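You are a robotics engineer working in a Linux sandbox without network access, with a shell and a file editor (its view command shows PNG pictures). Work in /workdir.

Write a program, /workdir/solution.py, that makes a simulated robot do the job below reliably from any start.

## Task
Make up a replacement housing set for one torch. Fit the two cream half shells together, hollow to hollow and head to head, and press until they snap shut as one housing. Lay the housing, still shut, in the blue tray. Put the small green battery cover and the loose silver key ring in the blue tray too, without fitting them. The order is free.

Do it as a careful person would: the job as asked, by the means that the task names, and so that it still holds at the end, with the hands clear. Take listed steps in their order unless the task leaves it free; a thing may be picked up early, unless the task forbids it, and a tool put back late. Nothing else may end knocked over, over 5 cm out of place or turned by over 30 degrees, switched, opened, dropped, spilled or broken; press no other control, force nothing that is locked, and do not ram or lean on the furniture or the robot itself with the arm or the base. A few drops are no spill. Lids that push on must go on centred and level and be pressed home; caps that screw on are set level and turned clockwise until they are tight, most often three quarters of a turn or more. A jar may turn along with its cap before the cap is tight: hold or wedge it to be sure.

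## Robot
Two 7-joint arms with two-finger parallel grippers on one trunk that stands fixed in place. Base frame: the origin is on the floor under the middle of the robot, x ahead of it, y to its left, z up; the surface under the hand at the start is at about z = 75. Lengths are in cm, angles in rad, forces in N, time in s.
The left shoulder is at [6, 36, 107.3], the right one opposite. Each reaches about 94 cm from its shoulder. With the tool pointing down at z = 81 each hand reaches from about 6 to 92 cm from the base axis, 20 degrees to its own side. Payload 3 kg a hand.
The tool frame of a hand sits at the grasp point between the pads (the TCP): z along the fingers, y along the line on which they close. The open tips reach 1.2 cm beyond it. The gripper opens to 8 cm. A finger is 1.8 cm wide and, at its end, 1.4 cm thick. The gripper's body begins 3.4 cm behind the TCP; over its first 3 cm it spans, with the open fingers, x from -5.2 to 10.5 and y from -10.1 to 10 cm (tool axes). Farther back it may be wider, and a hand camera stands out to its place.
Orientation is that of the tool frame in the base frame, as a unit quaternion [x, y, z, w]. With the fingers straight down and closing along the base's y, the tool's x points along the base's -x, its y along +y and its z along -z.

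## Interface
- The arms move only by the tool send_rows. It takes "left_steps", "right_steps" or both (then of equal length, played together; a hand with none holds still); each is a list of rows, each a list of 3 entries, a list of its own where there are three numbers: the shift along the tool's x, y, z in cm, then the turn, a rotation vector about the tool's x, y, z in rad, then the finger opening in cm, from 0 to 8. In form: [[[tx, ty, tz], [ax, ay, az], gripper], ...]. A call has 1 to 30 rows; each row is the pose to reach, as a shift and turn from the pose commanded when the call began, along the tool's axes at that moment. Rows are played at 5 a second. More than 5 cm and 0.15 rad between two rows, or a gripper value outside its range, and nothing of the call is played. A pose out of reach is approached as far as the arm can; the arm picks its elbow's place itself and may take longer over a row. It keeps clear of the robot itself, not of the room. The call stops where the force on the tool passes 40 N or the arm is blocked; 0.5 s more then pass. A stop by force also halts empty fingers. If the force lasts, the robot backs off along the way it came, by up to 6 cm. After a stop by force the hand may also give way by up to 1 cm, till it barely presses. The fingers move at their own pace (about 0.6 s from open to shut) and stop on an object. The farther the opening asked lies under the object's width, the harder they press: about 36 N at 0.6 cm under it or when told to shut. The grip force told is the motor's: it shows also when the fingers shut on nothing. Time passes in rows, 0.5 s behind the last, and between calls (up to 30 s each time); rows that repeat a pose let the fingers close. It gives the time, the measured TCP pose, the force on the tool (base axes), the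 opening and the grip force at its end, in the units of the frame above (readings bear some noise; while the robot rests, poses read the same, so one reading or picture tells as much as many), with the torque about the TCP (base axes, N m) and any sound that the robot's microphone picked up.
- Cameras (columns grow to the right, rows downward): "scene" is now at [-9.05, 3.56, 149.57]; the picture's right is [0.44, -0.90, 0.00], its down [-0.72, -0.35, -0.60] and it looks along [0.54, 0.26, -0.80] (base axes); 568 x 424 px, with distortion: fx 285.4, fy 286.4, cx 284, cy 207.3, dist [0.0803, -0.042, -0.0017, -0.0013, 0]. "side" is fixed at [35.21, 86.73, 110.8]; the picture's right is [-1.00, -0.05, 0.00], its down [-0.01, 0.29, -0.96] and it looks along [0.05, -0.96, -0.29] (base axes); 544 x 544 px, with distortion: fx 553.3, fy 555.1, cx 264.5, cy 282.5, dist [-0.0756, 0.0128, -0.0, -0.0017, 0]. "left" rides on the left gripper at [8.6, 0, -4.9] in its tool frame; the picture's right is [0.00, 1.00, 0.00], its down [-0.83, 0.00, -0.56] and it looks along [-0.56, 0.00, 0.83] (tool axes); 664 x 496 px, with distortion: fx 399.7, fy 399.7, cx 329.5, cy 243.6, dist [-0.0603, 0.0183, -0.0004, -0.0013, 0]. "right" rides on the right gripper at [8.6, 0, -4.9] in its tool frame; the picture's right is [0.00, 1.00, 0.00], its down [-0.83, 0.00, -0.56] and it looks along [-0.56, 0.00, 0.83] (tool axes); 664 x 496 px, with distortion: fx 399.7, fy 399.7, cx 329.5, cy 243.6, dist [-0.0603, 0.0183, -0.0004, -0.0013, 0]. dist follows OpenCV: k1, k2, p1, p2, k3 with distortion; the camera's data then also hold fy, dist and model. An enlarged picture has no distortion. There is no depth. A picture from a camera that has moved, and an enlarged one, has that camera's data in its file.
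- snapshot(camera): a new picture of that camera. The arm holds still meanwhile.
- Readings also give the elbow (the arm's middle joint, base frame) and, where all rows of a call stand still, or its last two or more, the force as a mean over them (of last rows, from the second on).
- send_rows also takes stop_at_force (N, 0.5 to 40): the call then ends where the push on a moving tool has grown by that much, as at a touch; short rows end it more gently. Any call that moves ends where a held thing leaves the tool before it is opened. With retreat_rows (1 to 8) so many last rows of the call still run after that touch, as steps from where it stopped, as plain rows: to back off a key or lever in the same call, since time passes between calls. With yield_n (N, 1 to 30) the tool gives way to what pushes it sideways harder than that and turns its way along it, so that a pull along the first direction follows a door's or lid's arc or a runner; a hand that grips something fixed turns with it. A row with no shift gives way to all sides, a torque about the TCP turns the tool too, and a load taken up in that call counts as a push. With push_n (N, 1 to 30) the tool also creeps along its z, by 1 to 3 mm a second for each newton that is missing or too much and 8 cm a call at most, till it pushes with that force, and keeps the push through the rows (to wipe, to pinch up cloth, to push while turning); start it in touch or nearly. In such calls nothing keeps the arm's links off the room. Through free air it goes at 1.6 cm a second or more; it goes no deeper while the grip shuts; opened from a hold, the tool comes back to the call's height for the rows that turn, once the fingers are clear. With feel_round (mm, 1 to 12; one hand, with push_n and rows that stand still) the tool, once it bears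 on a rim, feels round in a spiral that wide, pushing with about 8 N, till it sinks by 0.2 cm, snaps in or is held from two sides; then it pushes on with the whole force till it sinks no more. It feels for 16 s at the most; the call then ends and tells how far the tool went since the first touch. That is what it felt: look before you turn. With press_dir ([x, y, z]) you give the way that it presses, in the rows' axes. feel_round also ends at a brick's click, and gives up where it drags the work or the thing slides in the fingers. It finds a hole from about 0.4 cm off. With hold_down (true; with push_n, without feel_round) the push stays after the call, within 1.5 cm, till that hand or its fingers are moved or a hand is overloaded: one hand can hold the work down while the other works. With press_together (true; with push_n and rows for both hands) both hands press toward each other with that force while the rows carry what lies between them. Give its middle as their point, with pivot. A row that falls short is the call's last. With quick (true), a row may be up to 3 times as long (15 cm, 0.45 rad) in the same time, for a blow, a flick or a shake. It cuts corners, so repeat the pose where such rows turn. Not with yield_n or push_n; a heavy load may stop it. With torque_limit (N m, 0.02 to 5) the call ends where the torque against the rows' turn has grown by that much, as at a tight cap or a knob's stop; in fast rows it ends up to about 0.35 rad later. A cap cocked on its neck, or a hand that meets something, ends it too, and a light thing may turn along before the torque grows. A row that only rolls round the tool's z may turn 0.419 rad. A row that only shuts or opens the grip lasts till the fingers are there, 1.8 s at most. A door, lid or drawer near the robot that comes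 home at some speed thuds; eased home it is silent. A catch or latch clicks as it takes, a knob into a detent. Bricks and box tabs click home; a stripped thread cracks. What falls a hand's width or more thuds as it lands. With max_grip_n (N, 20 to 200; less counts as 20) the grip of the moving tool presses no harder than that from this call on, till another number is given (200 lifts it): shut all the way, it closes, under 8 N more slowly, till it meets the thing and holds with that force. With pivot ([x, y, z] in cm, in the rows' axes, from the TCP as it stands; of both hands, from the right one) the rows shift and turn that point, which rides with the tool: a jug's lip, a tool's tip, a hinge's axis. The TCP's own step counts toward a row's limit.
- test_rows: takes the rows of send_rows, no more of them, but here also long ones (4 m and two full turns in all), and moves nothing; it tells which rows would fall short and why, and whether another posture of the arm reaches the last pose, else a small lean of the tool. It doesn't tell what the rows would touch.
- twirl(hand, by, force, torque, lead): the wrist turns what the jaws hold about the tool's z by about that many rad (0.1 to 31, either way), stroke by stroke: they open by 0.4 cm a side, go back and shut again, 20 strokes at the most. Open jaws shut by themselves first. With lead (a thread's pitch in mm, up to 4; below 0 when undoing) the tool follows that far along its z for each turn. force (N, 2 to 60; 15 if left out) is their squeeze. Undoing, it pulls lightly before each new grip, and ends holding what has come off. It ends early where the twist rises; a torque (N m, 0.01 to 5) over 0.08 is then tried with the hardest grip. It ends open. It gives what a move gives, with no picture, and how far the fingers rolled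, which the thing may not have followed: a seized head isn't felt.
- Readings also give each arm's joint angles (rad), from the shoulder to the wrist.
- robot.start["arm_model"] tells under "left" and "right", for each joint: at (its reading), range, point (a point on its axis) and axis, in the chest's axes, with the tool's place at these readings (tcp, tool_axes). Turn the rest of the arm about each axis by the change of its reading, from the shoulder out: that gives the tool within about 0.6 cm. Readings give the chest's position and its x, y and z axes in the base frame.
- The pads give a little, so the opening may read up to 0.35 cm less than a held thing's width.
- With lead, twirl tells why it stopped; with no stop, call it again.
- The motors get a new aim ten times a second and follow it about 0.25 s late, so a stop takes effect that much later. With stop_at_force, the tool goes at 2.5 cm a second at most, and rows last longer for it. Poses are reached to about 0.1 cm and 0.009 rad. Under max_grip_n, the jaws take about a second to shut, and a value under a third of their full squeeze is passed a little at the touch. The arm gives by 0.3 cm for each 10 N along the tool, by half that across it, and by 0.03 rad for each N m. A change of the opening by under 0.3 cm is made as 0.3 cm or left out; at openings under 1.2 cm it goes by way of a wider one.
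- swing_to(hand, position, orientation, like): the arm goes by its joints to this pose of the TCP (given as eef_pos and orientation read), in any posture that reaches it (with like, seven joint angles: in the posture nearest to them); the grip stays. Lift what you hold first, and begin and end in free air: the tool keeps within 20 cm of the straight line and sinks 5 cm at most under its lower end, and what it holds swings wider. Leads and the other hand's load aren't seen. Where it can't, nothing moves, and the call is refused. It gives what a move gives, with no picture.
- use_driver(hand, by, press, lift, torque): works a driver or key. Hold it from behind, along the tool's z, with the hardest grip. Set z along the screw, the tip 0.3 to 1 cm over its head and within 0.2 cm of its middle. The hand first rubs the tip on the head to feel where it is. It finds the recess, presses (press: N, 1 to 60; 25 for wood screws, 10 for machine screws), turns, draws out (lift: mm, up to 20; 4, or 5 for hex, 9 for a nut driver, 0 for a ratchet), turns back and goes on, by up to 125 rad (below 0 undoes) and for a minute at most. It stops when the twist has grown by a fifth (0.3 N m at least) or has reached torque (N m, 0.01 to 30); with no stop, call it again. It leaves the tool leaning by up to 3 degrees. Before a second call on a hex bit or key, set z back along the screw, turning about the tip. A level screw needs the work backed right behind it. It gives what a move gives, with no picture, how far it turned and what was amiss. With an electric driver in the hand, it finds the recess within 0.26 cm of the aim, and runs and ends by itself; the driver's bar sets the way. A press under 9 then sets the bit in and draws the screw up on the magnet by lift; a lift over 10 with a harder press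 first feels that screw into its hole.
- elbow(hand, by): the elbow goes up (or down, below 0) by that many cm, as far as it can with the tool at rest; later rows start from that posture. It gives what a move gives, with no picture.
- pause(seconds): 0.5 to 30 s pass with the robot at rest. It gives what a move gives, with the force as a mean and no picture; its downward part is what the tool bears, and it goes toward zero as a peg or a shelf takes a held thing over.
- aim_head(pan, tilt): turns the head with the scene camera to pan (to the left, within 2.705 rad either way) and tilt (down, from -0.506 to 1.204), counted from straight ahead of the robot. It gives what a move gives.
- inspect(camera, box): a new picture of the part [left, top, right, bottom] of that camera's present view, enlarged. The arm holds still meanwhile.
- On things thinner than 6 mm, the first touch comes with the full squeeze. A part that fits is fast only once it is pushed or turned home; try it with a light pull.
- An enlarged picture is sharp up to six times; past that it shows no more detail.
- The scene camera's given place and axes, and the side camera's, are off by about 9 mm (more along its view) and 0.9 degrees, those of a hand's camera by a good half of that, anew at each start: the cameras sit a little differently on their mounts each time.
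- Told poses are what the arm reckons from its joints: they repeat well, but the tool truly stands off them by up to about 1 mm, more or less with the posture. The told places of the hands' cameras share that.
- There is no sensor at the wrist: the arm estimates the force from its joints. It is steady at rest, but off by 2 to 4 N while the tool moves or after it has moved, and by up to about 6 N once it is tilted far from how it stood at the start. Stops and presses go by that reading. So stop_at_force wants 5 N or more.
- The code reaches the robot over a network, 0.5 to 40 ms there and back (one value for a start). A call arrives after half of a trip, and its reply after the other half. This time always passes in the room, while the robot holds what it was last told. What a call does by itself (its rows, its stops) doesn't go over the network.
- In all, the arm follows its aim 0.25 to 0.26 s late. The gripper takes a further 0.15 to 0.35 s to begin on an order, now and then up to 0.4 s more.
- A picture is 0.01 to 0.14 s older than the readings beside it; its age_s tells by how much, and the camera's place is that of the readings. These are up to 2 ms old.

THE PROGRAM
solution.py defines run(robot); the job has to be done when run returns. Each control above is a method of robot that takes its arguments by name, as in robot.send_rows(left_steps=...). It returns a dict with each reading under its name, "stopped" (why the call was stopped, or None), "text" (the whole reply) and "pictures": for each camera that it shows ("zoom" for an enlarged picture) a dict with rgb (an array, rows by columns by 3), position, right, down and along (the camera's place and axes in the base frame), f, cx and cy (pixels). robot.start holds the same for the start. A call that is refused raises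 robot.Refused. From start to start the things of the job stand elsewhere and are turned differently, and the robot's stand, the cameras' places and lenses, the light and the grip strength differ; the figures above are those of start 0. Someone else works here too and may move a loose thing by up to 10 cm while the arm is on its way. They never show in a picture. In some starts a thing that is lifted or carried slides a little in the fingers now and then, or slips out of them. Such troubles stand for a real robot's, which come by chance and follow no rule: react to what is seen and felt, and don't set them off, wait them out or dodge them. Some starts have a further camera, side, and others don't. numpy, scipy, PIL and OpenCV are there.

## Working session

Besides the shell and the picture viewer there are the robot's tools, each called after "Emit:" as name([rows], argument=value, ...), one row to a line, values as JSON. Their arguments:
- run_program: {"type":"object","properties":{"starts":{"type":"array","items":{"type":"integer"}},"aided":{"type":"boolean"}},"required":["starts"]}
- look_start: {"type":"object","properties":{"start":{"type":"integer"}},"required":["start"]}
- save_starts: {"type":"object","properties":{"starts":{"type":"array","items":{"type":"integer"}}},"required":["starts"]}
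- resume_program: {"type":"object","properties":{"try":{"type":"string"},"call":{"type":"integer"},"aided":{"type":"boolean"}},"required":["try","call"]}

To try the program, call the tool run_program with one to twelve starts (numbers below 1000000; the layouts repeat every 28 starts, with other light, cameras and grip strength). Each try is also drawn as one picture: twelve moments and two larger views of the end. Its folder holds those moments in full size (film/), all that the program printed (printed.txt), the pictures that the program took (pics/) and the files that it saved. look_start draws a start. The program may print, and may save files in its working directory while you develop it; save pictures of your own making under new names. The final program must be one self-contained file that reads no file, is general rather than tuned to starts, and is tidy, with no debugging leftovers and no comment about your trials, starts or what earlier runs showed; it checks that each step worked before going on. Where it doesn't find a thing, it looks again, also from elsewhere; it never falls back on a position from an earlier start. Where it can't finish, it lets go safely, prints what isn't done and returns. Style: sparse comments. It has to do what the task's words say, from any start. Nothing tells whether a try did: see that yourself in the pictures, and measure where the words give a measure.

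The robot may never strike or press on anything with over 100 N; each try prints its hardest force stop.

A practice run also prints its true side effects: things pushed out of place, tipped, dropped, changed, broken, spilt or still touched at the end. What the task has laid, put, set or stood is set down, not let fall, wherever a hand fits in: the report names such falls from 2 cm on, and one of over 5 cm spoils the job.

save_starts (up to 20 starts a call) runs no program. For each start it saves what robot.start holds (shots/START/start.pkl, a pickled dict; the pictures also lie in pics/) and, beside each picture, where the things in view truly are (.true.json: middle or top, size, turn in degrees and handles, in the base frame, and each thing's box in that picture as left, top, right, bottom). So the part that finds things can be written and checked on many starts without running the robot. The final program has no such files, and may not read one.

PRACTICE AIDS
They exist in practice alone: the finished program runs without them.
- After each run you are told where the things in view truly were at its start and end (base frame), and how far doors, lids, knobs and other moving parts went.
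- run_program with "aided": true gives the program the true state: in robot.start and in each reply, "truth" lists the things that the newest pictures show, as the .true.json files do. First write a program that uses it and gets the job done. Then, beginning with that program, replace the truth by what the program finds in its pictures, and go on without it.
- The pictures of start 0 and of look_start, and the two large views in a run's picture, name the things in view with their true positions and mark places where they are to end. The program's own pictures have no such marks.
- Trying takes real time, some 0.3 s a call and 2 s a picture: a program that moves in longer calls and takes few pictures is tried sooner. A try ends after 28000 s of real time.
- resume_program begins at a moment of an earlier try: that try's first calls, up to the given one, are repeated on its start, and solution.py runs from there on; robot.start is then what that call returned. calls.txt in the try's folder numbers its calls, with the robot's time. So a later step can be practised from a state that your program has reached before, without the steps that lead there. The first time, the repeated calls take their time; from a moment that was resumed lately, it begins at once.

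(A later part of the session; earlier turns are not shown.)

```bash
cd /workdir; ls; ls src dev runs; cat src/a_model.py src/b_geom.py
```

```text
dev
pics
runs
shots
solution.py
src
start0
dev:
build.py
e1.py
e2.py
e3.py
e4.py
e5.py
e6.py
hooks.py
lib.py
m.png
m2.png
m3.png
mont.py
r.npy
shell.py
t1.py
t2.py
t3.py
vis.py

runs:
003_start0
004_start0
005_start0
006_start0
006_start24
006_start3
006_start6
006_start7
006_start8
007_start8
008_start7
008_start8
009_start7
009_start8
010_start24
010_start6
010_start7
010_start8
011_start24
011_start6
011_start8
012_start0

src:
a_model.py
b_geom.py
c_arm.py
"""Snap two torch half shells together; lay housing, battery cover and key ring in the blue tray."""
import itertools

import cv2
import numpy as np
from scipy.interpolate import CubicSpline
from scipy.optimize import least_squares
from scipy.spatial import cKDTree
from scipy.spatial.transform import Rotation as Rot

UP = np.array([0.0, 0.0, 1.0])
CAM_AT = np.array([8.6, 0.0, -4.9])
CAM_ALONG = np.array([-0.5625, 0.0, 0.8268])
OVERHEAD = 0.597  # lean of the tool that points its camera straight down
TIP = 1.23
SHOULDER = {'right': np.array([6.0, -36.0]), 'left': np.array([6.0, 36.0])}

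# Outside of a half shell (x to the head, y to the handle, parting plane z = 0):
# radii in 0.1 mm, ring by ring from the tail, each ring from the handle side over the back.
TAIL_ANGLES = np.radians([2, 15, 30, 45, 60, 75, 90])
STATIONS = [-1.7, -1.3, -0.9, -0.5, -0.15, 0.15, 0.4, 0.6, 0.8, 1.0, 1.25, 1.5, 1.8, 2.2, 2.6, 2.95, 3.13]
RADII = np.array([
    [151, 151, 151, 151, 151, 151, 151, 151, 151, 151, 151, 151, 151],
    [153, 153, 152, 150, 149, 147, 146, 145, 146, 146, 147, 147, 146],
    [160, 158, 154, 149, 142, 137, 135, 135, 137, 140, 143, 144, 145],
    [164, 162, 154, 144, 133, 126, 123, 123, 127, 132, 138, 142, 142],
    [168, 165, 154, 139, 126, 118, 114, 115, 120, 127, 135, 140, 140],
    [171, 168, 155, 134, 123, 114, 111, 112, 117, 125, 135, 139, 138],
    [179, 175, 159, 135, 122, 113, 111, 113, 120, 128, 139, 137, 131],
    [184, 180, 163, 137, 122, 113, 111, 115, 124, 132, 144, 136, 126],
    [185, 181, 164, 137, 122, 113, 111, 116, 125, 133, 144, 136, 125],
    [183, 179, 163, 137, 121, 112, 110, 114, 123, 131, 143, 137, 127],
    [178, 173, 158, 134, 120, 111, 108, 111, 118, 127, 138, 137, 131],
    [170, 165, 150, 130, 117, 108, 105, 106, 112, 119, 131, 134, 132],
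    [162, 154, 141, 124, 111, 105, 102, 103, 105, 112, 121, 126, 127],
    [148, 142, 130, 115, 106, 103, 101, 102, 102, 104, 110, 114, 115],
    [131, 126, 116, 108, 104, 103, 102, 102, 101, 101, 102, 103, 104],
    [115, 113, 110, 108, 107, 107, 106, 105, 104, 104, 103, 103, 103],
    [115, 116, 114, 114, 113, 113, 112, 111, 110, 109, 109, 109, 109],
    [122, 123, 122, 121, 120, 120, 119, 118, 118, 117, 117, 116, 117],
    [129, 129, 128, 127, 127, 125, 124, 125, 124, 123, 123, 123, 123],
    [131, 131, 130, 130, 129, 128, 128, 127, 127, 126, 126, 125, 125],
    [133, 133, 132, 131, 131, 130, 129, 129, 128, 127, 127, 127, 126],
    [134, 135, 133, 133, 132, 131, 131, 131, 130, 130, 129, 129, 128],
    [134, 133, 133, 133, 132, 131, 130, 129, 128, 127, 127, 127, 126]]) / 100
HATCH = (-2.0, -0.15, 0.43)  # battery opening: from x, to x, height


def shell_surface():
    rings, spokes = RADII.shape
    u = np.linspace(0, rings - 1, 4 * rings - 3)
    a = np.linspace(0, np.pi, 4 * spokes - 3)
    r = CubicSpline(np.arange(rings), RADII)(u)
    r = CubicSpline(np.linspace(0, np.pi, spokes), r, axis=1)(a)
    polar = np.interp(u, np.arange(len(TAIL_ANGLES)), TAIL_ANGLES)[:, None]
    x = np.interp(u, len(TAIL_ANGLES) - 1 + np.arange(len(STATIONS)), STATIONS)[:, None]
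    out = np.stack(np.broadcast_arrays(-np.cos(polar), np.sin(polar) * np.cos(a), np.sin(polar) * np.sin(a)), -1)
    mesh = np.stack(np.broadcast_arrays(x, -0.15 + 0 * a, 0.0), -1) + out * r[..., None]
    for ring in mesh:
        if HATCH[0] < ring[-1, 0] < HATCH[1]:
            k = np.flatnonzero((ring[:, 1] < -0.5) & (ring[:, 2] < HATCH[2]))[0]
            ring[k:] = ring[k] + (ring[k - 1] - ring[k]) * (HATCH[2] - ring[k, 2]) / (ring[k - 1, 2] - ring[k, 2])
    lip = mesh[-1:] - 0.17 * out[-1:]
    return np.concatenate([mesh, lip, lip])


def away_from_notches(points):
    x, y, z = points[..., 0], points[..., 1], abs(points[..., 2])
    hatch = (np.minimum(abs(x - HATCH[0]), abs(x - HATCH[1])) < 0.15) & (y < -0.5) & (z < 0.5)
    eyelet = (x < -2.9) & (abs(y + 0.1) < 0.28) & (z < 0.22)
    button = (x > 0.1) & (x < 1.0) & (y > 0.4) & (z < 0.35)
    screw = (x > -2.8) & (x < -2.45) & (y < -0.5) & (z < 0.15)
    return ~(hatch | eyelet | button | screw)


UPPER = shell_surface()
LOWER = UPPER * [1, 1, -1]
HOUSING = np.concatenate([UPPER, LOWER[:, ::-1], UPPER[:, :1]], axis=1)


def turn(axes, angles):
    return Rot.from_euler(axes, angles).as_matrix()


def hand_down(yaw, lean=0.0):
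    """Fingers down; at yaw 0 the camera is on the robot's side, and a lean lifts the camera."""
    return turn('z', yaw) @ np.diag([-1.0, 1.0, -1.0]) @ turn('y', lean)


def heading(v):
    return np.arctan2(v[1], v[0])


def along(yaw):
    return np.array([np.cos(yaw), np.sin(yaw), 0.0])


def wrap(a):
    return (a + np.pi) % (2 * np.pi) - np.pi


def at_height(p, z):
    return np.array([p[0], p[1], z], float)


def flat_distance(a, b):
    return np.linalg.norm(np.asarray(a)[..., :2] - np.asarray(b)[..., :2], axis=-1)


def angle_between(a, b):
    return Rot.from_matrix(a.T @ b).magnitude()


class View:
    """A picture with its camera; mount is the camera's shift and turn from its told place."""

    def __init__(self, pic, mount):
        self.rgb = pic['rgb']
        self.told = np.array(pic['position'], float)
        u, _, vt = np.linalg.svd(np.array([pic['right'], pic['down'], pic['along']], float).T)
        self.told_axes = u @ vt
        self.K = np.array([[pic['f'], 0, pic['cx']], [0, pic.get('fy', pic['f']), pic['cy']], [0, 0, 1.0]])
        self.dist = np.array(pic.get('dist', np.zeros(5)), float)
        self.cream = cv2.GaussianBlur(self.rgb.astype(np.float32) @ np.float32([-0.45, 1.4, -0.5]), (0, 0), 1.0)
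        self.remount(mount)

    def remount(self, mount):
        self.c = self.told + self.told_axes @ mount[:3]
        self.R = self.told_axes @ Rot.from_rotvec(mount[3:6]).as_matrix()

    def project(self, points):
        q = (np.asarray(points, float) - self.c) @ self.R
        z = np.maximum(q[..., 2], 1e-3)
        x, y = q[..., 0] / z, q[..., 1] / z
        k1, k2, p1, p2, k3 = self.dist
        r2 = np.minimum(x * x + y * y, 2.0)
        g = 1 + r2 * (k1 + r2 * (k2 + r2 * k3))
        u = x * g + 2 * p1 * x * y + p2 * (r2 + 2 * x * x)
        v = y * g + p1 * (r2 + 2 * y * y) + 2 * p2 * x * y
        return np.stack([self.K[0, 0] * u + self.K[0, 2], self.K[1, 1] * v + self.K[1, 2]], -1)

    def on_plane(self, uv, z):
        uv = np.asarray(uv, float).reshape(-1, 1, 2)
        n = cv2.undistortPointsIter(uv, self.K, self.dist, None, None, (3, 20, 1e-6)).reshape(-1, 2)
        d = np.c_[n, np.ones(len(n))] @ self.R.T
        return self.c + d * ((z - self.c[2]) / np.minimum(d[:, 2], -1e-3))[:, None]

    def scale(self, point):
        return self.K[0, 0] / np.linalg.norm(point - self.c)

    def inside(self, uv, margin=2):
        h, w = self.rgb.shape[:2]
        return ((uv > margin) & (uv < [w - 1 - margin, h - 1 - margin])).all(-1)

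    def sample(self, points, image):
        uv = self.project(points).astype(np.float32)
        return cv2.remap(image, uv[..., 0], uv[..., 1], cv2.INTER_LINEAR), self.inside(uv)

    def fingers(self):
        h, w = self.rgb.shape[:2]
        v, u = np.mgrid[:h, :w]
        x, y = (u - self.K[0, 2]) / self.K[0, 0], (v - self.K[1, 2]) / self.K[1, 1]
        return (y > 0.27) & (abs(x) > 0.34)


def plane_grid(centre, half, step, z):
    a = np.arange(-half, half + step / 2, step)
    x, y = np.meshgrid(centre[0] + a, centre[1] + a, indexing='ij')
    return np.dstack([x, y, np.full_like(x, z)])


def grow(mask, radius):
    disc = cv2.getStructuringElement(cv2.MORPH_ELLIPSE, (2 * radius + 1,) * 2)
    return cv2.dilate(mask.astype(np.uint8), disc) > 0


def bench_print(view):
    """The bench's lettering, free of gloss, and a mask of what is not bench."""
    f = view.rgb.astype(np.float32)
    r, g, b = f[..., 0], f[..., 1], f[..., 2]
    other = (f.min(2) > 150) | (g > 175) | (g - r > 22) | (b - r > 50) | (r - g > 90) | view.fingers()
    return r - b, grow(other, 3).astype(np.float32)


def match_print(a, b, centre, z, search, step=0.07, win=20):
    grid = plane_grid(centre, 18, step, z)
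    maps = []
    for view in (a, b):
        ink, other = bench_print(view)
        image, seen = view.sample(grid, ink)
        image = cv2.GaussianBlur(image, (0, 0), 1.0)
        near = np.linalg.norm(grid - view.c, axis=2) < 45
        maps.append((image - cv2.GaussianBlur(image, (0, 0), 7), seen & near & (view.sample(grid, other)[0] < 0.01)))
    (first, free_a), (second, free_b) = maps
    s = int(search / step)
    e = win + s + 1
    usable = np.zeros(first.shape, np.uint8)
    usable[e:-e, e:-e] = cv2.erode((free_a & free_b).astype(np.uint8), np.ones((2 * win + 1,) * 2))[e:-e, e:-e]
    corners = cv2.goodFeaturesToTrack(first, 80, 0.05, 16, mask=usable, blockSize=15)
    found = []
    for x, y in [] if corners is None else corners.reshape(-1, 2).astype(int):
        m = cv2.matchTemplate(second[y - win - s:y + win + s + 1, x - win - s:x + win + s + 1],
                              first[y - win:y + win + 1, x - win:x + win + 1], cv2.TM_CCOEFF_NORMED)
        _, top, _, (i, j) = cv2.minMaxLoc(m)
        if top < 0.8 or not (0 < i < 2 * s and 0 < j < 2 * s):
            continue
        n = m[j - 1:j + 2, i - 1:i + 2].astype(float)
        mixed = (n[2, 2] + n[0, 0] - n[2, 0] - n[0, 2]) / 4
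        bend = np.array([[n[2, 1] - 2 * top + n[0, 1], mixed], [mixed, n[1, 2] - 2 * top + n[1, 0]]])
        d = -np.linalg.pinv(bend) @ [(n[2, 1] - n[0, 1]) / 2, (n[1, 2] - n[1, 0]) / 2]
        if abs(d).max() < 1:
            shift = step * np.array([j - s + d[0], i - s + d[1], 0])
            found.append(np.r_[a.project(grid[y, x]), b.project(grid[y, x] + shift)])
    return np.array(found).reshape(-1, 4)


def calibrate(views, bench):
    """The mount and bench height at which all views of the lettering agree, and the number of matches."""
    guess = np.r_[np.zeros(6), bench]
    spread = np.array([0.5, 0.5, 0.5, 0.01, 0.01, 0.01, 0.3])
    x, count = guess, 0
    for search in (1.8, 0.35):
        for view in views:
            view.remount(x)
        spots = [view.on_plane(view.K[:2, 2] - [0, 30], x[6])[0] for view in views]
        pairs = [(views[i], views[j], match_print(views[i], views[j], (spots[i] + spots[j]) / 2, x[6], search))
                 for i, j in itertools.combinations(range(len(views)), 2) if flat_distance(spots[i], spots[j]) < 24]
        pairs = [pair for pair in pairs if len(pair[2]) > 3]

        def misfit(x):
            for view in views:
                view.remount(x)
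            gaps = [(a.on_plane(m[:, :2], x[6]) - b.on_plane(m[:, 2:], x[6]))[:, :2].ravel() for a, b, m in pairs]
            return np.concatenate(gaps + [0.02 * (x - guess) / spread])

        x = least_squares(misfit, x, loss='soft_l1', f_scale=0.02, x_scale=spread).x
        count = np.sum(abs(misfit(x)[:-7]) < 0.05) // 2
    return x[:6], x[6], count


def silhouette(view, mesh, count=240):
    """Vertices on the outline of a mesh in a view, with the outward normals in the picture."""
    uv = view.project(mesh)
    flat = uv.reshape(-1, 2)
    q = (uv - flat.min(0)) * 300 / np.ptp(flat, axis=0).max() + 10
    mask = np.zeros((320, 320), np.uint8)
    c = (q[::2, ::2] * 16).round().astype(np.int32)
    for quad in np.stack([c[:-1, :-1], c[1:, :-1], c[1:, 1:], c[:-1, 1:]], 2).reshape(-1, 4, 2):
        cv2.fillConvexPoly(mask, quad, 255, 8, 4)
    border = max(cv2.findContours(mask, cv2.RETR_EXTERNAL, cv2.CHAIN_APPROX_NONE)[0], key=len)[:, 0].astype(float)
    tangent = sum(np.roll(border, -d, 0) - np.roll(border, d, 0) for d in (2, 3, 4, 5))
    normal = np.c_[-tangent[:, 1], tangent[:, 0]] / (np.linalg.norm(tangent, axis=1)[:, None] + 1e-9)
    pick = np.linspace(0, len(border) - 1, count).astype(int)
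    border, normal, q = border[pick], normal[pick], q.reshape(-1, 2)
    distance, near = cKDTree(q).query(border, 12)
    outward = np.einsum('ijk,ik->ij', q[near] - border[:, None], normal)
    best = np.arange(count), (outward - 0.02 * distance ** 2).argmax(1)
    keep = (distance[best] < 4) & (outward[best] > -1.5)
    index, first = np.unique(near[best][keep], return_index=True)
    return index, normal[keep][first]


def rim(view, mesh):
    """As silhouette, for the rim of a shell that lies hollow up."""
    ids = np.arange(mesh[..., 0].size).reshape(mesh.shape[:2])[:-2]
    index = np.r_[ids[::-1, 0], ids[:, -1]]
    uv = view.project(mesh.reshape(-1, 3)[index])
    tangent = np.gradient(uv, axis=0)
    normal = np.c_[-tangent[:, 1], tangent[:, 0]] / (np.linalg.norm(tangent, axis=1)[:, None] + 1e-9)
    return index, normal * np.sign(np.sum(normal * (uv - uv.mean(0))))


def find_edges(view, uv, normal, reach):
    """Offset along each normal to the steepest fall from cream, and the height of that fall."""
    s = np.arange(-int(reach) - 3, int(reach) + 4)
    lines = (uv[:, None] + s[None, :, None] * normal[:, None]).astype(np.float32)
    values = cv2.remap(view.cream, lines[..., 0], lines[..., 1], cv2.INTER_LINEAR, borderMode=cv2.BORDER_REPLICATE)
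    fall, s = values[:, :-2] - values[:, 2:], s[1:-1]
    i, j = np.arange(len(fall)), (fall * np.exp(-0.5 * (s / (1.2 * reach)) ** 2))[:, 1:-1].argmax(1) + 1
    a, b, c = fall[i, j - 1], fall[i, j], fall[i, j + 1]
    return s[j] + np.clip(0.5 * (a - c) / np.minimum(a - 2 * b + c, -1e-3), -1, 1), b


class Pose:
    def __init__(self, R, t, score=0.0):
        self.R, self.t, self.score = R, np.array(t, float), score

    def place(self, points):
        return np.asarray(points, float) @ self.R.T + self.t

    def local(self, points):
        return (np.asarray(points, float) - self.t) @ self.R

    def __matmul__(self, other):
        return Pose(self.R @ other.R, self.place(other.t), other.score)

    def inverse(self):
        return Pose(self.R.T, -self.R.T @ self.t)


def fit_pose(views, mesh, guess, spread, edge=silhouette, hidden=None, reaches=(0.4, 0.3, 0.2, 0.1, 0.06, 0.05)):
    """Draws the mesh's outline onto the pictures' edges; the score is the share of it that fits.

    spread: how far the guess may be off in x, y, z and about the part's own axes.
    """
    R, t, score = guess.R, guess.t, 0.0
    plain = away_from_notches(mesh).ravel()
    stiffness = np.diag((0.05 / np.array(spread, float)) ** 2)
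    for reach in reaches:
        world = mesh @ R.T + t
        rows, offsets, strengths = [], [], []
        for view in views:
            index, normal = edge(view, world)
            points = world.reshape(-1, 3)[index]
            uv = view.project(points)
            use = plain[index] & view.inside(uv, 5)
            if hidden is not None:
                use &= ~hidden(view, points)
            if use.sum() < 30:
                continue
            points, uv, normal, scale = points[use], uv[use], normal[use], view.scale(t)
            offset, strength = find_edges(view, uv, normal, max(reach * scale, 1.5))
            slope = np.stack([((view.project(points + 0.01 * a) - uv) * normal).sum(1) for a in np.eye(3)], 1)
            slope /= 0.01 * scale
            rows.append(np.c_[slope, np.cross(points - t, slope) @ R])
            offsets.append(offset / scale)
            strengths.append(strength)
        if not rows:
            return Pose(R, t)
        J, e, strength = np.vstack(rows), np.concatenate(offsets), np.concatenate(strengths)
        drift = np.r_[t - guess.t, Rot.from_matrix(guess.R.T @ R).as_rotvec()]
        x = np.zeros(6)
        for _ in range(5):
            w = np.clip(strength / 12, 0, 1) / (1 + ((e - J @ x) / (reach / 3)) ** 2)
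            x = np.linalg.solve(J.T @ (J * w[:, None]) + stiffness, J.T @ (w * e) - stiffness @ drift)
        t, R = t + x[:3], R @ Rot.from_rotvec(x[3:]).as_matrix()
        score = np.mean((abs(e - J @ x) < 0.6 * reach) & (strength > 5))
    return Pose(R, t, score)
```

```bash
cd /workdir; cat src/c_arm.py dev/hooks.py dev/e6.py; cat dev/build.py; cat dev/lib.py; nproc
```

```text
class Arm:
    def __init__(self, robot, name):
        self.robot, self.name = robot, name
        self.mount = np.zeros(6)
        self.heard = ''
        self.read(robot.start)
        self.opening = min(self.gap, 8.0)

    def read(self, reply):
        self.p = np.array(reply[self.name + '_eef_pos'], float)
        self.R = Rot.from_quat(reply[self.name + '_orientation']).as_matrix()
        self.gap = reply[self.name + '_finger_gap']
        self.force = np.array(reply[self.name + '_force'], float)
        self.wrist = reply[self.name + '_joint angles'][6]
        self.stopped = reply['stopped']
        self.heard += ' '.join(line for line in reply['text'].splitlines() if line.startswith('heard'))

    @property
    def pose(self):
        return Pose(self.R, self.p)

    def send(self, steps, **options):
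        rows = [[np.asarray(d, float).tolist(), np.asarray(w, float).tolist(), float(self.opening)] for d, w in steps]
        self.read(self.robot.send_rows(**{self.name + '_steps': rows}, **options))

    def bearing(self, p):
        return heading(np.asarray(p)[:2] - SHOULDER[self.name])

    def twist(self, p, R):
        """How far from the middle of its range the wrist stands in this pose."""
        return wrap(heading(R[:, 1]) - np.pi / 2 - self.bearing(p) - 0.785)

    def path(self, p, R, step):
        """Poses along the straight line to a goal, turning the way that the wrist's range allows."""
        yaw0, yaw1 = heading(self.R[:, 1]), heading(R[:, 1])
        sweep = wrap(yaw1 - yaw0)
        if abs(sweep) > 0.3:
            now = self.twist(self.p, self.R)
            now += 2 * np.pi * round((-self.wrist - 0.785 - now) / (2 * np.pi))
            sweep = self.twist(p, R) + self.bearing(p) - now - self.bearing(self.p)
        tilt = Rot.from_matrix(self.R.T @ turn('z', -sweep) @ R).as_rotvec()
        n = int(max(np.linalg.norm(p - self.p) / step, (abs(sweep) + np.linalg.norm(tilt)) / 0.135)) + 1
        return [(self.p + (p - self.p) * s, turn('z', sweep * s) @ self.R @ Rot.from_rotvec(tilt * s).as_matrix())
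                for s in np.arange(1, n + 1) / n]

    def move(self, p, R=None, step=4.0, rest=0, **options):
        p, R = np.array(p, float), self.R if R is None else R
        for _ in range(8):
            path = self.path(p, R, step)
            part = [q for q in itertools.takewhile(lambda q: angle_between(self.R, q[1]) < 2.8, path[:30 - rest])]
            steps = [(self.R.T @ (q - self.p), Rot.from_matrix(self.R.T @ Q).as_rotvec()) for q, Q in part]
            self.send(steps + steps[-1:] * rest, **options)
            if self.stopped or len(part) == len(path):
                break
        return not self.stopped and np.linalg.norm(self.p - p) < 0.6 and angle_between(self.R, R) < 0.05

    def settle(self, p, R, within=0.03):
        for _ in range(4):
            if self.stopped or (np.linalg.norm(self.p - p) < within and angle_between(self.R, R) < 0.008):
                break
            self.move(p, R, step=1.0, rest=1)

    def shift(self, d, step=1.0, rest=0, **options):
        n = min(int(np.linalg.norm(d) / step) + 1, 30 - rest)
        steps = [(self.R.T @ d * k / n, np.zeros(3)) for k in range(1, n + 1)]
        self.send(steps + steps[-1:] * rest, **options)

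    def stay(self, rows, **options):
        self.send([(np.zeros(3), np.zeros(3))] * rows, **options)

    def jaws(self, opening, rows=4, **options):
        self.opening = opening
        self.stay(rows, **options)

    def aim(self, target, distance, yaw, lean=OVERHEAD):
        R = hand_down(yaw, lean)
        return target - R @ (distance * CAM_ALONG + CAM_AT), R

    def look(self):
        self.view = View(self.robot.snapshot(camera=self.name)['pictures'][self.name], self.mount)
        return self.view

    def zoom(self, target, half):
        lens = self.robot.start['pictures'][self.name]
        q = self.R.T @ (target - self.p) - CAM_AT
        depth = q @ CAM_ALONG
        middle = np.array([q[1], q @ np.cross(CAM_ALONG, [0, 1, 0])]) * lens['f'] / depth + [lens['cx'], lens['cy']]
        size = np.array(lens['rgb'].shape[1::-1])
        span = np.minimum(half * lens['f'] / depth * size / size[1], size / 2)
        middle = np.clip(middle, span, size - span)
        box = np.r_[middle - span, middle + span].astype(int).tolist()
        return View(self.robot.inspect(camera=self.name, box=box)['pictures']['zoom'], self.mount)


import pickle, time
np.set_printoptions(suppress=True, precision=3, linewidth=200)
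def truth(r, name):
    for t in r.get('truth', []):
        if t['name'] == name and 'centre' in t: return t
class Spy:
    def __init__(s, robot): s.r = robot; s.start = robot.start; s.Refused = robot.Refused; s.truth = {}; s.note(robot.start)
    def note(s, r):
        for t in r.get('truth', []):
            if 'centre' in t: s.truth[t['name']] = t
        return r
    def __getattr__(s, n):
        return lambda **k: s.note(getattr(s.r, n)(**k))
def eul(R): return Rot.from_matrix(R).as_euler('ZYX', degrees=True).round(1)
SURVEY = [((44, -24), 33, 0.0, 0.6), ((60, -24), 30, 1.3, 0.45), ((58, -4), 30, 0.5, 0.15), ((44, 20), 38, 0.8, 0.35), ((42, -2), 30, 2.4, 0.6), ((46, -16), 18, 3.1, 0.1), ((46, -14), 17, 1.0, 0.0)]
def run(robot):
    robot = Spy(robot)
    a = Arm(robot, 'right'); l = Arm(robot, 'left')
    l.move(l.p + [-12, 0, 0]); l.move([24, 52, 108])
    views = []
    for xy, d, yaw, lean in SURVEY:
        ok = a.move(*a.aim(at_height(xy, 75), d, yaw, lean), rest=3)
        if not ok: print('short', xy, a.p)
        views.append(a.look())
    t0 = time.time(); a.mount, bench, n = calibrate(views, 75.0); print('cal', a.mount, bench.round(3), n, round(time.time() - t0, 1))
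    def guess(n, z):
        t = robot.truth[n]
        return Pose(turn('z', np.radians(t['yaw'])), at_height(t['centre'], z))
    mode = 'body' if int(robot.start['right_eef_pos'][0] * 100) % 2 else 'long'
    up = guess('mating upper half', bench)
    a.move(*a.aim(up.t, 15, 0.7), rest=3)
    v = a.zoom(up.t, 4); up = fit_pose([v], UPPER, guess('mating upper half', bench), [1, 1, .02, .002, .002, .3])
    print(mode, 'upper', up.t, eul(up.R), round(up.score, 2))
    lo = guess('lower shell', bench + 1.2)
    opts = [Pose(hand_down(y), [x, yy, TIP]) for x, yy, y in ([(-.7, .1, 0), (-.7, .1, np.pi)] if mode == 'body' else [(-.03, -.12, np.pi / 2), (-.03, -.12, -np.pi / 2)])]
    g = min(opts, key=lambda g: max(abs(a.twist(p.t, p.R @ g.R)) for p in (up, lo)))
    T = up @ g
    a.opening = 4.6 if mode == 'body' else 7.6
    a.move(T.t + 3 * UP, T.R); a.move(T.t + .5 * UP, T.R, step=1.5); a.settle(T.t + .5 * UP, T.R)
    a.shift(-.8 * UP, step=.08, stop_at_force=5); print('table', a.p - T.t, a.force, bool(a.stopped))
    a.jaws(0, 6, max_grip_n=20); print('grip', a.p - T.t, a.force, a.gap)
    held = a.pose.inverse() @ up
    a.shift(2.2 * UP, step=.3, rest=2)
    def in_hand(held):
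        w = a.pose @ held
        hid = lambda view, P: abs(a.pose.local(P)[:, 1]) > a.gap / 2 - .1
        f = fit_pose([a.zoom(w.t + .5 * UP, 3.2)], UPPER, w, [.3, .3, .3, .1, .05, .05], hidden=hid)
        d = w.inverse() @ f
        print('  in hand', a.gap, d.t, eul(d.R), round(f.score, 2))
        return a.pose.inverse() @ f
    held = in_hand(held)
    lo = guess('lower shell', bench + 1.2); lo.R = lo.R @ turn('YX', [-.044, -.056])
    T = lo @ held.inverse()
    a.move(at_height(T.t, a.p[2] + .3) - 4 * T.R[:, 0] + (0 if mode == 'long' else 2.5) * UP, T.R, step=2.5, rest=3)
    v = a.zoom(lo.t, 3.6)
    lo = guess('lower shell', bench + 1.2); lo.R = lo.R @ turn('YX', [-.044, -.056])
    lo = fit_pose([v], LOWER, lo, [1, 1, .03, .01, .005, .3], edge=rim)
    print('lower', lo.t, eul(lo.R), round(lo.score, 2), robot.truth['lower shell']['centre'], robot.truth['lower shell']['yaw'])
    held = in_hand(held)
    T = lo @ held.inverse()
    a.move(T.t + 1.0 * UP, T.R, step=1.5); a.move(T.t + .5 * UP, T.R, step=1.5); a.settle(T.t + .5 * UP, T.R)
    def say(tag):
        a.zoom(a.p - UP, 3.2)
        L, U = robot.truth['lower shell'], robot.truth['mating upper half']
        print(' ', tag, lo.R.T @ (a.p - T.t), a.force, a.gap, (lo.R.T @ (np.array(U['centre']) - L['centre'])).round(2), U['yaw'] - L['yaw'], U['tilt'], L['tilt'], a.heard, (a.stopped or '')[30:70])
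    say('over')
    a.shift(-.8 * UP, step=.06, stop_at_force=5); say('touch')
    for f in (10, 20, 25, 30):
        a.stay(8, push_n=f, max_grip_n=20 if f < 15 else 200); say(f'push{f}')
        if 'snap' in a.heard: break
    a.shift(1.5 * UP, step=.3); say('lift')
import sys,pickle,time; sys.path.insert(0,'dev')
from shell import *
import scipy.sparse as sp
np.set_printoptions(suppress=True,linewidth=170,precision=3)
mount=np.array([0.1977,0.1228,0.5071,0.001,-0.0019,0.0041])
o=[v for v in pickle.load(open('runs/012_start0/views.pkl','rb')) if v[0][0]=='m']
views=[View(z,mount) for n,y,e,z in o if not (e==20 and y<-.5)]
R=Rot.from_euler('z',90,degrees=True).as_matrix(); t=np.array([47.8,2.0,75.0])
r=np.full((NR,NA),1.25); r[:11]=1.45; r[3:11,:3]=1.65; r[4:11,4:10]=1.25; r[13:16]=1.1
offs=np.zeros((len(views),2))
def d2(n): return np.diff(np.eye(n),2,axis=0)
Lr=np.vstack([60*np.kron(np.eye(NR)[:1],np.diff(np.eye(NA),axis=0)),np.kron(d2(NR),np.eye(NA)),np.kron(np.eye(NR),d2(NA))])
for it,reach in enumerate([.4,.4,.3,.2,.15,.1,.08,.06,.06,.05,.05,.05]):
    S=surface(r); W=S@R.T+t; ok=solid(S); ok[-2:]=False
    Js,rs=[],[]; xe=[]
    for k,v in enumerate(views):
        idx,N=outline(v,W,ok)
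        P=W.reshape(-1,3)[idx]; uv=v.project(P)+offs[k]
        px=v.K[0,0]/np.linalg.norm(P-v.c,axis=1).mean()
        E,st=edges(v,uv,N,reach*px)
        e=((E-uv)*N).sum(1)/px
        i,j=np.unravel_index(idx,S.shape[:2])
        j=np.where((j>30)&(abs(S[i,j,2]-NOTCH[2])<1e-6),np.argmax(abs(S[i,:,2]-NOTCH[2])<1e-6,axis=1),j)
        dr=((v.project(P+.01*D[i,j]@R.T)-v.project(P))*N).sum(1)/.01/px
        w=np.sqrt(np.clip(st/15,0,1)/(1+(e/(reach/3))**2))
        J=np.zeros((len(idx),NR*NA+2*len(views)))
        J[:,:NR*NA]=dr[:,None]*(A[i][:,:,None]*B[j][:,None,:]).reshape(len(idx),-1)
        J[:,NR*NA+2*k:NR*NA+2*k+2]=N
        Js.append(J*w[:,None]); rs.append(e*w); v.px=px
        m=i>=S.shape[0]-3
        xe+=list((e/(((v.project(P+.01*R[:,0])-v.project(P))*N).sum(1)/.01/px))[m&(abs(dr)<.45)&(st>10)])
    J=np.vstack(Js); e=np.concatenate(rs)
    lam=.35
    H=J.T@J; g=J.T@e
    H[:NR*NA,:NR*NA]+=lam**2*Lr.T@Lr+1e-3*np.eye(NR*NA); g[:NR*NA]-=lam**2*Lr.T@Lr@r.ravel()
    pxs=np.array([v.px for v in views])[:,None]
    mu=10 if it>3 else 1e3
    H[NR*NA:,NR*NA:]+=mu*np.eye(2*len(views)); g[NR*NA:]-=mu*(offs/pxs).ravel()
    x=np.linalg.solve(H,g); r+=x[:NR*NA].reshape(NR,NA); offs+=x[NR*NA:].reshape(-1,2)*pxs
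    if it>9: print(it,len(e),np.median(abs(e)).round(4),np.percentile(abs(e),90).round(4),(offs/pxs).std().round(4),'end',np.median(xe).round(4))
np.save('dev/r.npy',r); 
S=surface(r); print(S.reshape(-1,3).min(0),S.reshape(-1,3).max(0))
ims=[]
for k in range(0,len(views),4):
    k=min(k+(k//4)%4,len(views)-1); v=views[k]; im=v.rgb[:,:,::-1].copy(); W=S@R.T+t
    idx,N=outline(v,W,solid(S))
    for p in v.project(W.reshape(-1,3)[idx])+offs[k]: cv2.circle(im,tuple((p*16).astype(int)),20,(0,0,255),-1,16,4)
    ims.append(cv2.resize(im,(440,330)))
cv2.imwrite('dev/m.png',np.vstack([np.hstack(ims[i:i+3]) for i in range(0,9,3)]))
import numpy as np, cv2, pickle
from scipy.spatial.transform import Rotation as Rot

def down(yaw, lean=0.0):
    # yaw 0: camera toward the robot
    return Rot.from_euler('z', yaw).as_matrix() @ np.diag([-1., 1., -1.]) @ Rot.from_euler('y', lean).as_matrix()

class Arm:
    def __init__(s, robot, name):
        s.robot, s.name = robot, name
        s.take(robot.start); s.gap = s.last[name + '_finger_gap']
        s.gap = min(8, s.gap)
    def take(s, r):
        s.last = r
        s.p = np.array(r[s.name + '_eef_pos'], float)
        s.R = Rot.from_quat(r[s.name + '_orientation']).as_matrix()
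        return r
    def rows(s, p, R, gap, step=4.0, turn=0.13):
        d = s.R.T @ (np.array(p) - s.p)
        w = Rot.from_matrix(s.R.T @ R).as_rotvec()
        n = max(1, int(np.ceil(max(np.linalg.norm(d) / step, np.linalg.norm(w) / turn))))
        return [[(d * k / n).tolist(), (w * k / n).tolist(), float(gap)] for k in range(1, n + 1)]
    def go(s, p, R=None, gap=None, step=4.0, hold=0, **kw):
        R = s.R if R is None else R
        if gap is not None: s.gap = gap
        while True:
            rows = s.rows(p, R, s.gap, step)
            rows += [rows[-1]] * hold
            r = s.take(s.robot.send_rows(**{s.name + '_steps': rows[:30]}, **kw))
            if len(rows) <= 30 or r['stopped']: return r
def truth(r, name):
    for t in r.get('truth', []):
        if t['name'] == name and 'centre' in t: return t
def project(pic, P):
    q = np.array(P, float) - pic['position']
    x, y, z = q @ pic['right'], q @ pic['down'], q @ pic['along']
    return np.array([pic['cx'] + pic['f'] * x / z, pic['cy'] + pic['f'] * y / z]), z
def zoom(robot, cam, c, half, log, tag):
    pic = robot.snapshot(camera=cam)['pictures'][cam]
    uv, z = project(pic, c)
    h = half * pic['f'] / z
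    H, W = pic['rgb'].shape[:2]
    box = [max(0, int(uv[0] - h)), max(0, int(uv[1] - .75 * h)), min(W, int(uv[0] + h)), min(H, int(uv[1] + .75 * h))]
    r = robot.inspect(camera=cam, box=box)
    log.append((tag, cam, pic, r['pictures']['zoom'], {k: v for k, v in r.items() if k != 'pictures'}))
    return r
def brief(tag, r, n='right'):
    extra = [l for l in r['text'].split('\n') if not l.startswith(('left', 'right_', 'chest', 'head', 'time', 'right joints'))]
    print(tag, r['time'], r[n + '_eef_pos'], r[n + '_force'], r[n + '_finger_gap'], r[n + '_grasp_force'], r['stopped'], extra)
def tr(tag, r):
    print('   truth', tag, [(t['name'][:5], t['centre'], t['yaw'], t['tilt']) for t in r.get('truth', []) if t['name'] in ('lower shell', 'mating upper half')])
def observe(left, c, az, dist=26, dep=0.2):
    R = down(az, 0) @ Rot.from_euler('y', -(np.pi / 2 - dep - 0.598)).as_matrix()
    along = R @ np.array([-.5625, 0, .8268])
    cam = c - dist * along
    p = cam - R @ np.array([8.6, 0, -4.9])
    print('observe', along, cam, p)
    left.go([p[0], p[1], p[2] + 14], R)
    return left.go(p, R, hold=2)
2
```

Emit:
run_program(starts=[0,4], aided=true)

```text
start 0: the program ran to its end; ended at 67 s after 48 calls; force stops 0; side effects: upper shell is still touched; picture: runs/013_start0/film.png
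truly, at the start (base frame, cm): lower shell middle [42.2, -9.7, 75.7], turned 148.0 degrees; blue parts tray top [37.8, 18.3, 75.3], turned -134.0 degrees; battery cover middle [59.9, -0.7, 75.2], turned -172.0 degrees; blue parts tray middle [37.8, 18.3, 77.0], turned -134.0 degrees; key ring middle [55.2, -6.7, 75.1], turned 157.0 degrees; press lever middle [63.9, 31.2, 100.2], turned to -0.0 degrees (shut 0.0, open 100.0); press ram middle [69.0, 27.0, 91.0], slid to -0.0 (shut 0.0, open 5.2); screw jar middle [56.0, 46.0, 78.0], turned 90.0 degrees; torch button middle [63.0, 41.2, 76.4], slid to -0.0 (shut 0.0, open 0.1); torch middle [64.0, 42.0, 76.2], turned 159.0 degrees; tester power slider middle [80.3, 44.9, 81.7], slid to 0.0 (shut 0.0, open 1.0); light module middle [68.4, -16.1, 75.7], turned -131.0 degrees; light module middle [68.1, -22.0, 75.5], turned -96.0 degrees; light tester middle [86.0, 42.0, 78.1], turned 90.0 degrees; mating upper half middle [47.8, 2.0, 75.7], turned 90.0 degrees; light module middle [71.6, -17.7, 75.7], turned -106.0 degrees
truly, at the end (base frame, cm): lower shell middle [42.2, -9.7, 76.1], turned 148.0 degrees; blue parts tray top [37.8, 18.3, 75.3], turned -134.0 degrees; battery cover middle [59.9, -0.7, 75.2], turned -172.0 degrees; blue parts tray middle [37.8, 18.3, 77.0], turned -134.0 degrees; key ring middle [55.2, -6.7, 75.1], turned 157.0 degrees; mating upper half middle [42.2, -9.8, 77.3], turned 148.0 degrees; light module middle [68.4, -16.1, 75.7], turned -131.0 degrees; light module middle [68.1, -22.0, 75.5], turned -96.0 degrees; light module middle [71.6, -17.7, 75.7], turned -106.0 degrees; light module middle [72.3, -20.5, 75.7], turned 59.0 degrees; light module middle [72.0, -25.9, 75.5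], turned -80.0 degrees; light module middle [76.3, -18.7, 75.7], turned -144.0 degrees; steel parts dish middle [40.0, 52.0, 76.7], turned 90.0 degrees; light module middle [76.5, -22.5, 75.7], turned -95.0 degrees; light module middle [79.8, -10.3, 75.5], turned 100.0 degrees; light module middle [80.0, -16.4, 75.7], turned -45.0 degrees
truly, parts that move: press lever turns from 0 (shut) to 100 (open) degrees: -0 at the start, -0 to -0 on the way, -0 at the end; press ram slides from 0 (shut) to 52 (open) mm: -0 at the start, -0 to -0 on the way, -0 at the end; torch button slides from 0 (shut) to 1 (open) mm: -0 at the start, -0 to -0 on the way, -0 at the end; tester power slider slides from 0 (shut) to 10 (open) mm: 0 at the start, 0 to 0 on the way, 0 at the end
cal [ 0.176  0.143  0.519  0.002 -0.001  0.003] 74.977 542 3.6
long upper [47.787  2.    74.979] [90.1  0.   0. ] 1.0
table [ 0.083 -0.04   0.051] [-0.8  0.  -2.7] True
grip [ 0.073 -0.04   0.051] [-0.7  0.2 -2.5] 6.26
  in hand 6.26 [-0.091 -0.079  0.011] [-0.4  0.2 -0.2] 0.99
lower [42.185 -9.69  76.184] [148.1  -2.5  -3.3] 1.0 [42.2, -9.7, 75.7] 148.0
  in hand 6.26 [ 0.062 -0.013 -0.011] [-0.1  0.1 -0.3] 0.99
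  over [ 0.045 -0.025  0.462] [-0.9 -0.4 -1. ] 6.26 [ 0.02 -0.01  1.6 ] 0.0 4 4  
  touch [ 0.02  -0.026  0.142] [-1.2 -0.4 -0.8] 6.26 [0.   0.01 1.3 ] 0.0 4 4   the force on the tool changed by as muc
  push10 [-0.017 -0.08   0.09 ] [-2.  -1.  11.5] 6.26 [0.   0.01 1.3 ] 0.0 4 4  
  push20 [-0.035 -0.147  0.057] [-3.5 -2.  19.3] 6.24 [ 0.05 -0.07  1.2 ] 0.0 4 3  
  push25 [-0.059 -0.203 -0.015] [-3.6 -2.1 23.5] 6.24 [-0.    0.02  1.2 ] 0.0 4 4 heard: snap 
  lift [ 0.04  -0.016  0.463] [ 0.7 -0.1 -0.5] 6.24 [-0.    0.02  1.2 ] 0.0 4 4 heard: snap

start 4: the program ran to its end; ended at 73 s after 50 calls; force stops 0; side effects: upper shell is still touched; picture: runs/013_start4/film.png
truly, at the start (base frame, cm): lower shell middle [32.5, -0.9, 75.7], turned -61.0 degrees; blue parts tray top [43.8, 13.5, 75.3], turned 98.0 degrees; battery cover middle [55.6, -13.2, 75.2], turned -49.0 degrees; blue parts tray middle [43.8, 13.5, 77.0], turned 98.0 degrees; key ring middle [54.3, -26.3, 75.1], turned -47.0 degrees; press lever middle [63.9, 26.2, 100.2], turned to -0.0 degrees (shut 0.0, open 100.0); press ram middle [69.0, 22.0, 91.0], slid to -0.0 (shut 0.0, open 5.2); light module middle [68.1, -26.9, 75.5], turned -96.0 degrees; light module middle [68.4, -21.1, 75.7], turned -131.0 degrees; torch button middle [63.0, 36.3, 76.4], slid to -0.0 (shut 0.0, open 0.1); mating upper half middle [47.8, -3.0, 75.7], turned 90.0 degrees; torch middle [64.0, 37.0, 76.2], turned 159.0 degrees; screw jar middle [56.0, 41.0, 78.0], turned 90.0 degrees; light module middle [71.6, -22.7, 75.7], turned -106.0 degrees; light module middle [72.3, -25.5, 75.7], turned 59.0 degrees; light module middle [72.0, -30.9, 75.5], turned -80.0 degrees
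truly, at the end (base frame, cm): lower shell middle [32.5, -0.9, 75.7], turned -61.0 degrees; blue parts tray top [43.8, 13.5, 75.3], turned 98.0 degrees; battery cover middle [55.6, -13.2, 75.2], turned -49.0 degrees; blue parts tray middle [43.8, 13.5, 77.0], turned 98.0 degrees; key ring middle [54.3, -26.3, 75.1], turned -47.0 degrees; mating upper half middle [32.6, -0.9, 77.4], turned -61.0 degrees; steel parts dish middle [40.0, 47.0, 76.7], turned 90.0 degrees; pliers middle [39.9, 58.8, 75.8], turned -180.0 degrees; light module middle [68.4, -21.1, 75.7], turned -131.0 degrees; light module middle [68.1, -26.9, 75.5], turned -96.0 degrees
truly, parts that move: press lever turns from 0 (shut) to 100 (open) degrees: -0 at the start, -0 to -0 on the way, -0 at the end; press ram slides from 0 (shut) to 52 (open) mm: -0 at the start, -0 to -0 on the way, -0 at the end; torch button slides from 0 (shut) to 1 (open) mm: -0 at the start, -0 to -0 on the way, -0 at the end
cal [-0.001 -0.033 -0.114 -0.001  0.004  0.002] 74.997 713 3.9
body upper [47.972 -3.099 75.009] [90.1  0.   0. ] 1.0
table [ 0.027  0.06  -0.009] [ 2.9  0.5 -0.7] True
grip [ 0.027  0.06  -0.009] [ 3.1  0.7 -1. ] 3.02
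  in hand 3.02 [ 0.039 -0.071  0.044] [-0.  -0.3 -2.5] 0.95
lower [32.517 -1.089 76.206] [-61.1  -2.5  -3.2] 0.99 [32.5, -0.9, 75.7] -61.0
  in hand 3.02 [0.22  0.043 0.071] [-0.  -0.  -0.1] 0.98
  over [-0.023 -0.047  0.523] [1.4 0.9 1.1] 3.02 [-0.01 -0.05  1.7 ] 0.0 4 4  
  touch [0.035 0.001 0.183] [0.7 0.9 1.3] 3.02 [0.1  0.02 1.3 ] 0.0 4 3   the force on the tool changed by as muc
  push10 [0.026 0.029 0.164] [-0.7 -0.9  9.5] 3.02 [0.02 0.06 1.31] 1.0 4 3  
  push20 [0.007 0.096 0.179] [-2.5 -3.5 20.3] 2.96 [-0.03 -0.02  1.3 ] 1.0 4 3  
  push25 [0.003 0.11  0.18 ] [-1.3 -2.5 24.6] 2.96 [-0.03 -0.02  1.3 ] 1.0 4 3  
  push30 [-0.019  0.134  0.172] [-2.6 -4.4 30.7] 2.96 [0.02 0.06 1.31] 1.0 4 3  
  lift [ 0.098 -0.057  0.547] [ 0.4  2.6 -1.3] 2.96 [ 0.12 -0.01  1.7 ] 0.0 4 4
```

```bash
cd /workdir; ls runs/013_start4/pics | head -60; cat runs/013_start4/calls.txt | cut -c1-150 | tail -32
```

```text
000_left.json
000_left.png
000_right.json
000_right.png
000_scene.json
000_scene.png
000_side.json
000_side.png
005_right.json
005_right.png
007_right.json
007_right.png
010_right.json
010_right.png
012_right.json
012_right.png
015_right.json
015_right.png
017_right.json
017_right.png
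020_right.json
020_right.png
023_zoom.json
023_zoom.png
035_zoom.json
035_zoom.png
038_zoom.json
038_zoom.png
039_zoom.json
039_zoom.png
047_zoom.json
047_zoom.png
049_zoom.json
049_zoom.png
051_zoom.json
051_zoom.png
054_zoom.json
054_zoom.png
056_zoom.json
056_zoom.png
058_zoom.json
058_zoom.png
061_zoom.json
061_zoom.png
19 36.0 s send_rows
20 36.9 s send_rows
21 37.8 s send_rows
22 38.7 s send_rows
23 39.7 s send_rows
24 40.6 s send_rows
25 43.4 s send_rows
26 46.3 s send_rows
27 48.8 s send_rows
28 48.8 s inspect
29 54.1 s send_rows
30 54.1 s inspect
31 54.1 s inspect
32 55.5 s send_rows
33 56.2 s send_rows
34 57.1 s send_rows
35 58.0 s send_rows
36 59.0 s send_rows
37 59.9 s send_rows
38 59.9 s inspect
39 62.1 s send_rows
40 62.2 s inspect
41 64.3 s send_rows
42 64.3 s inspect
43 66.5 s send_rows
44 66.5 s inspect
45 68.6 s send_rows
46 68.6 s inspect
47 70.8 s send_rows
48 70.8 s inspect
49 72.5 s send_rows
50 72.5 s inspect
```

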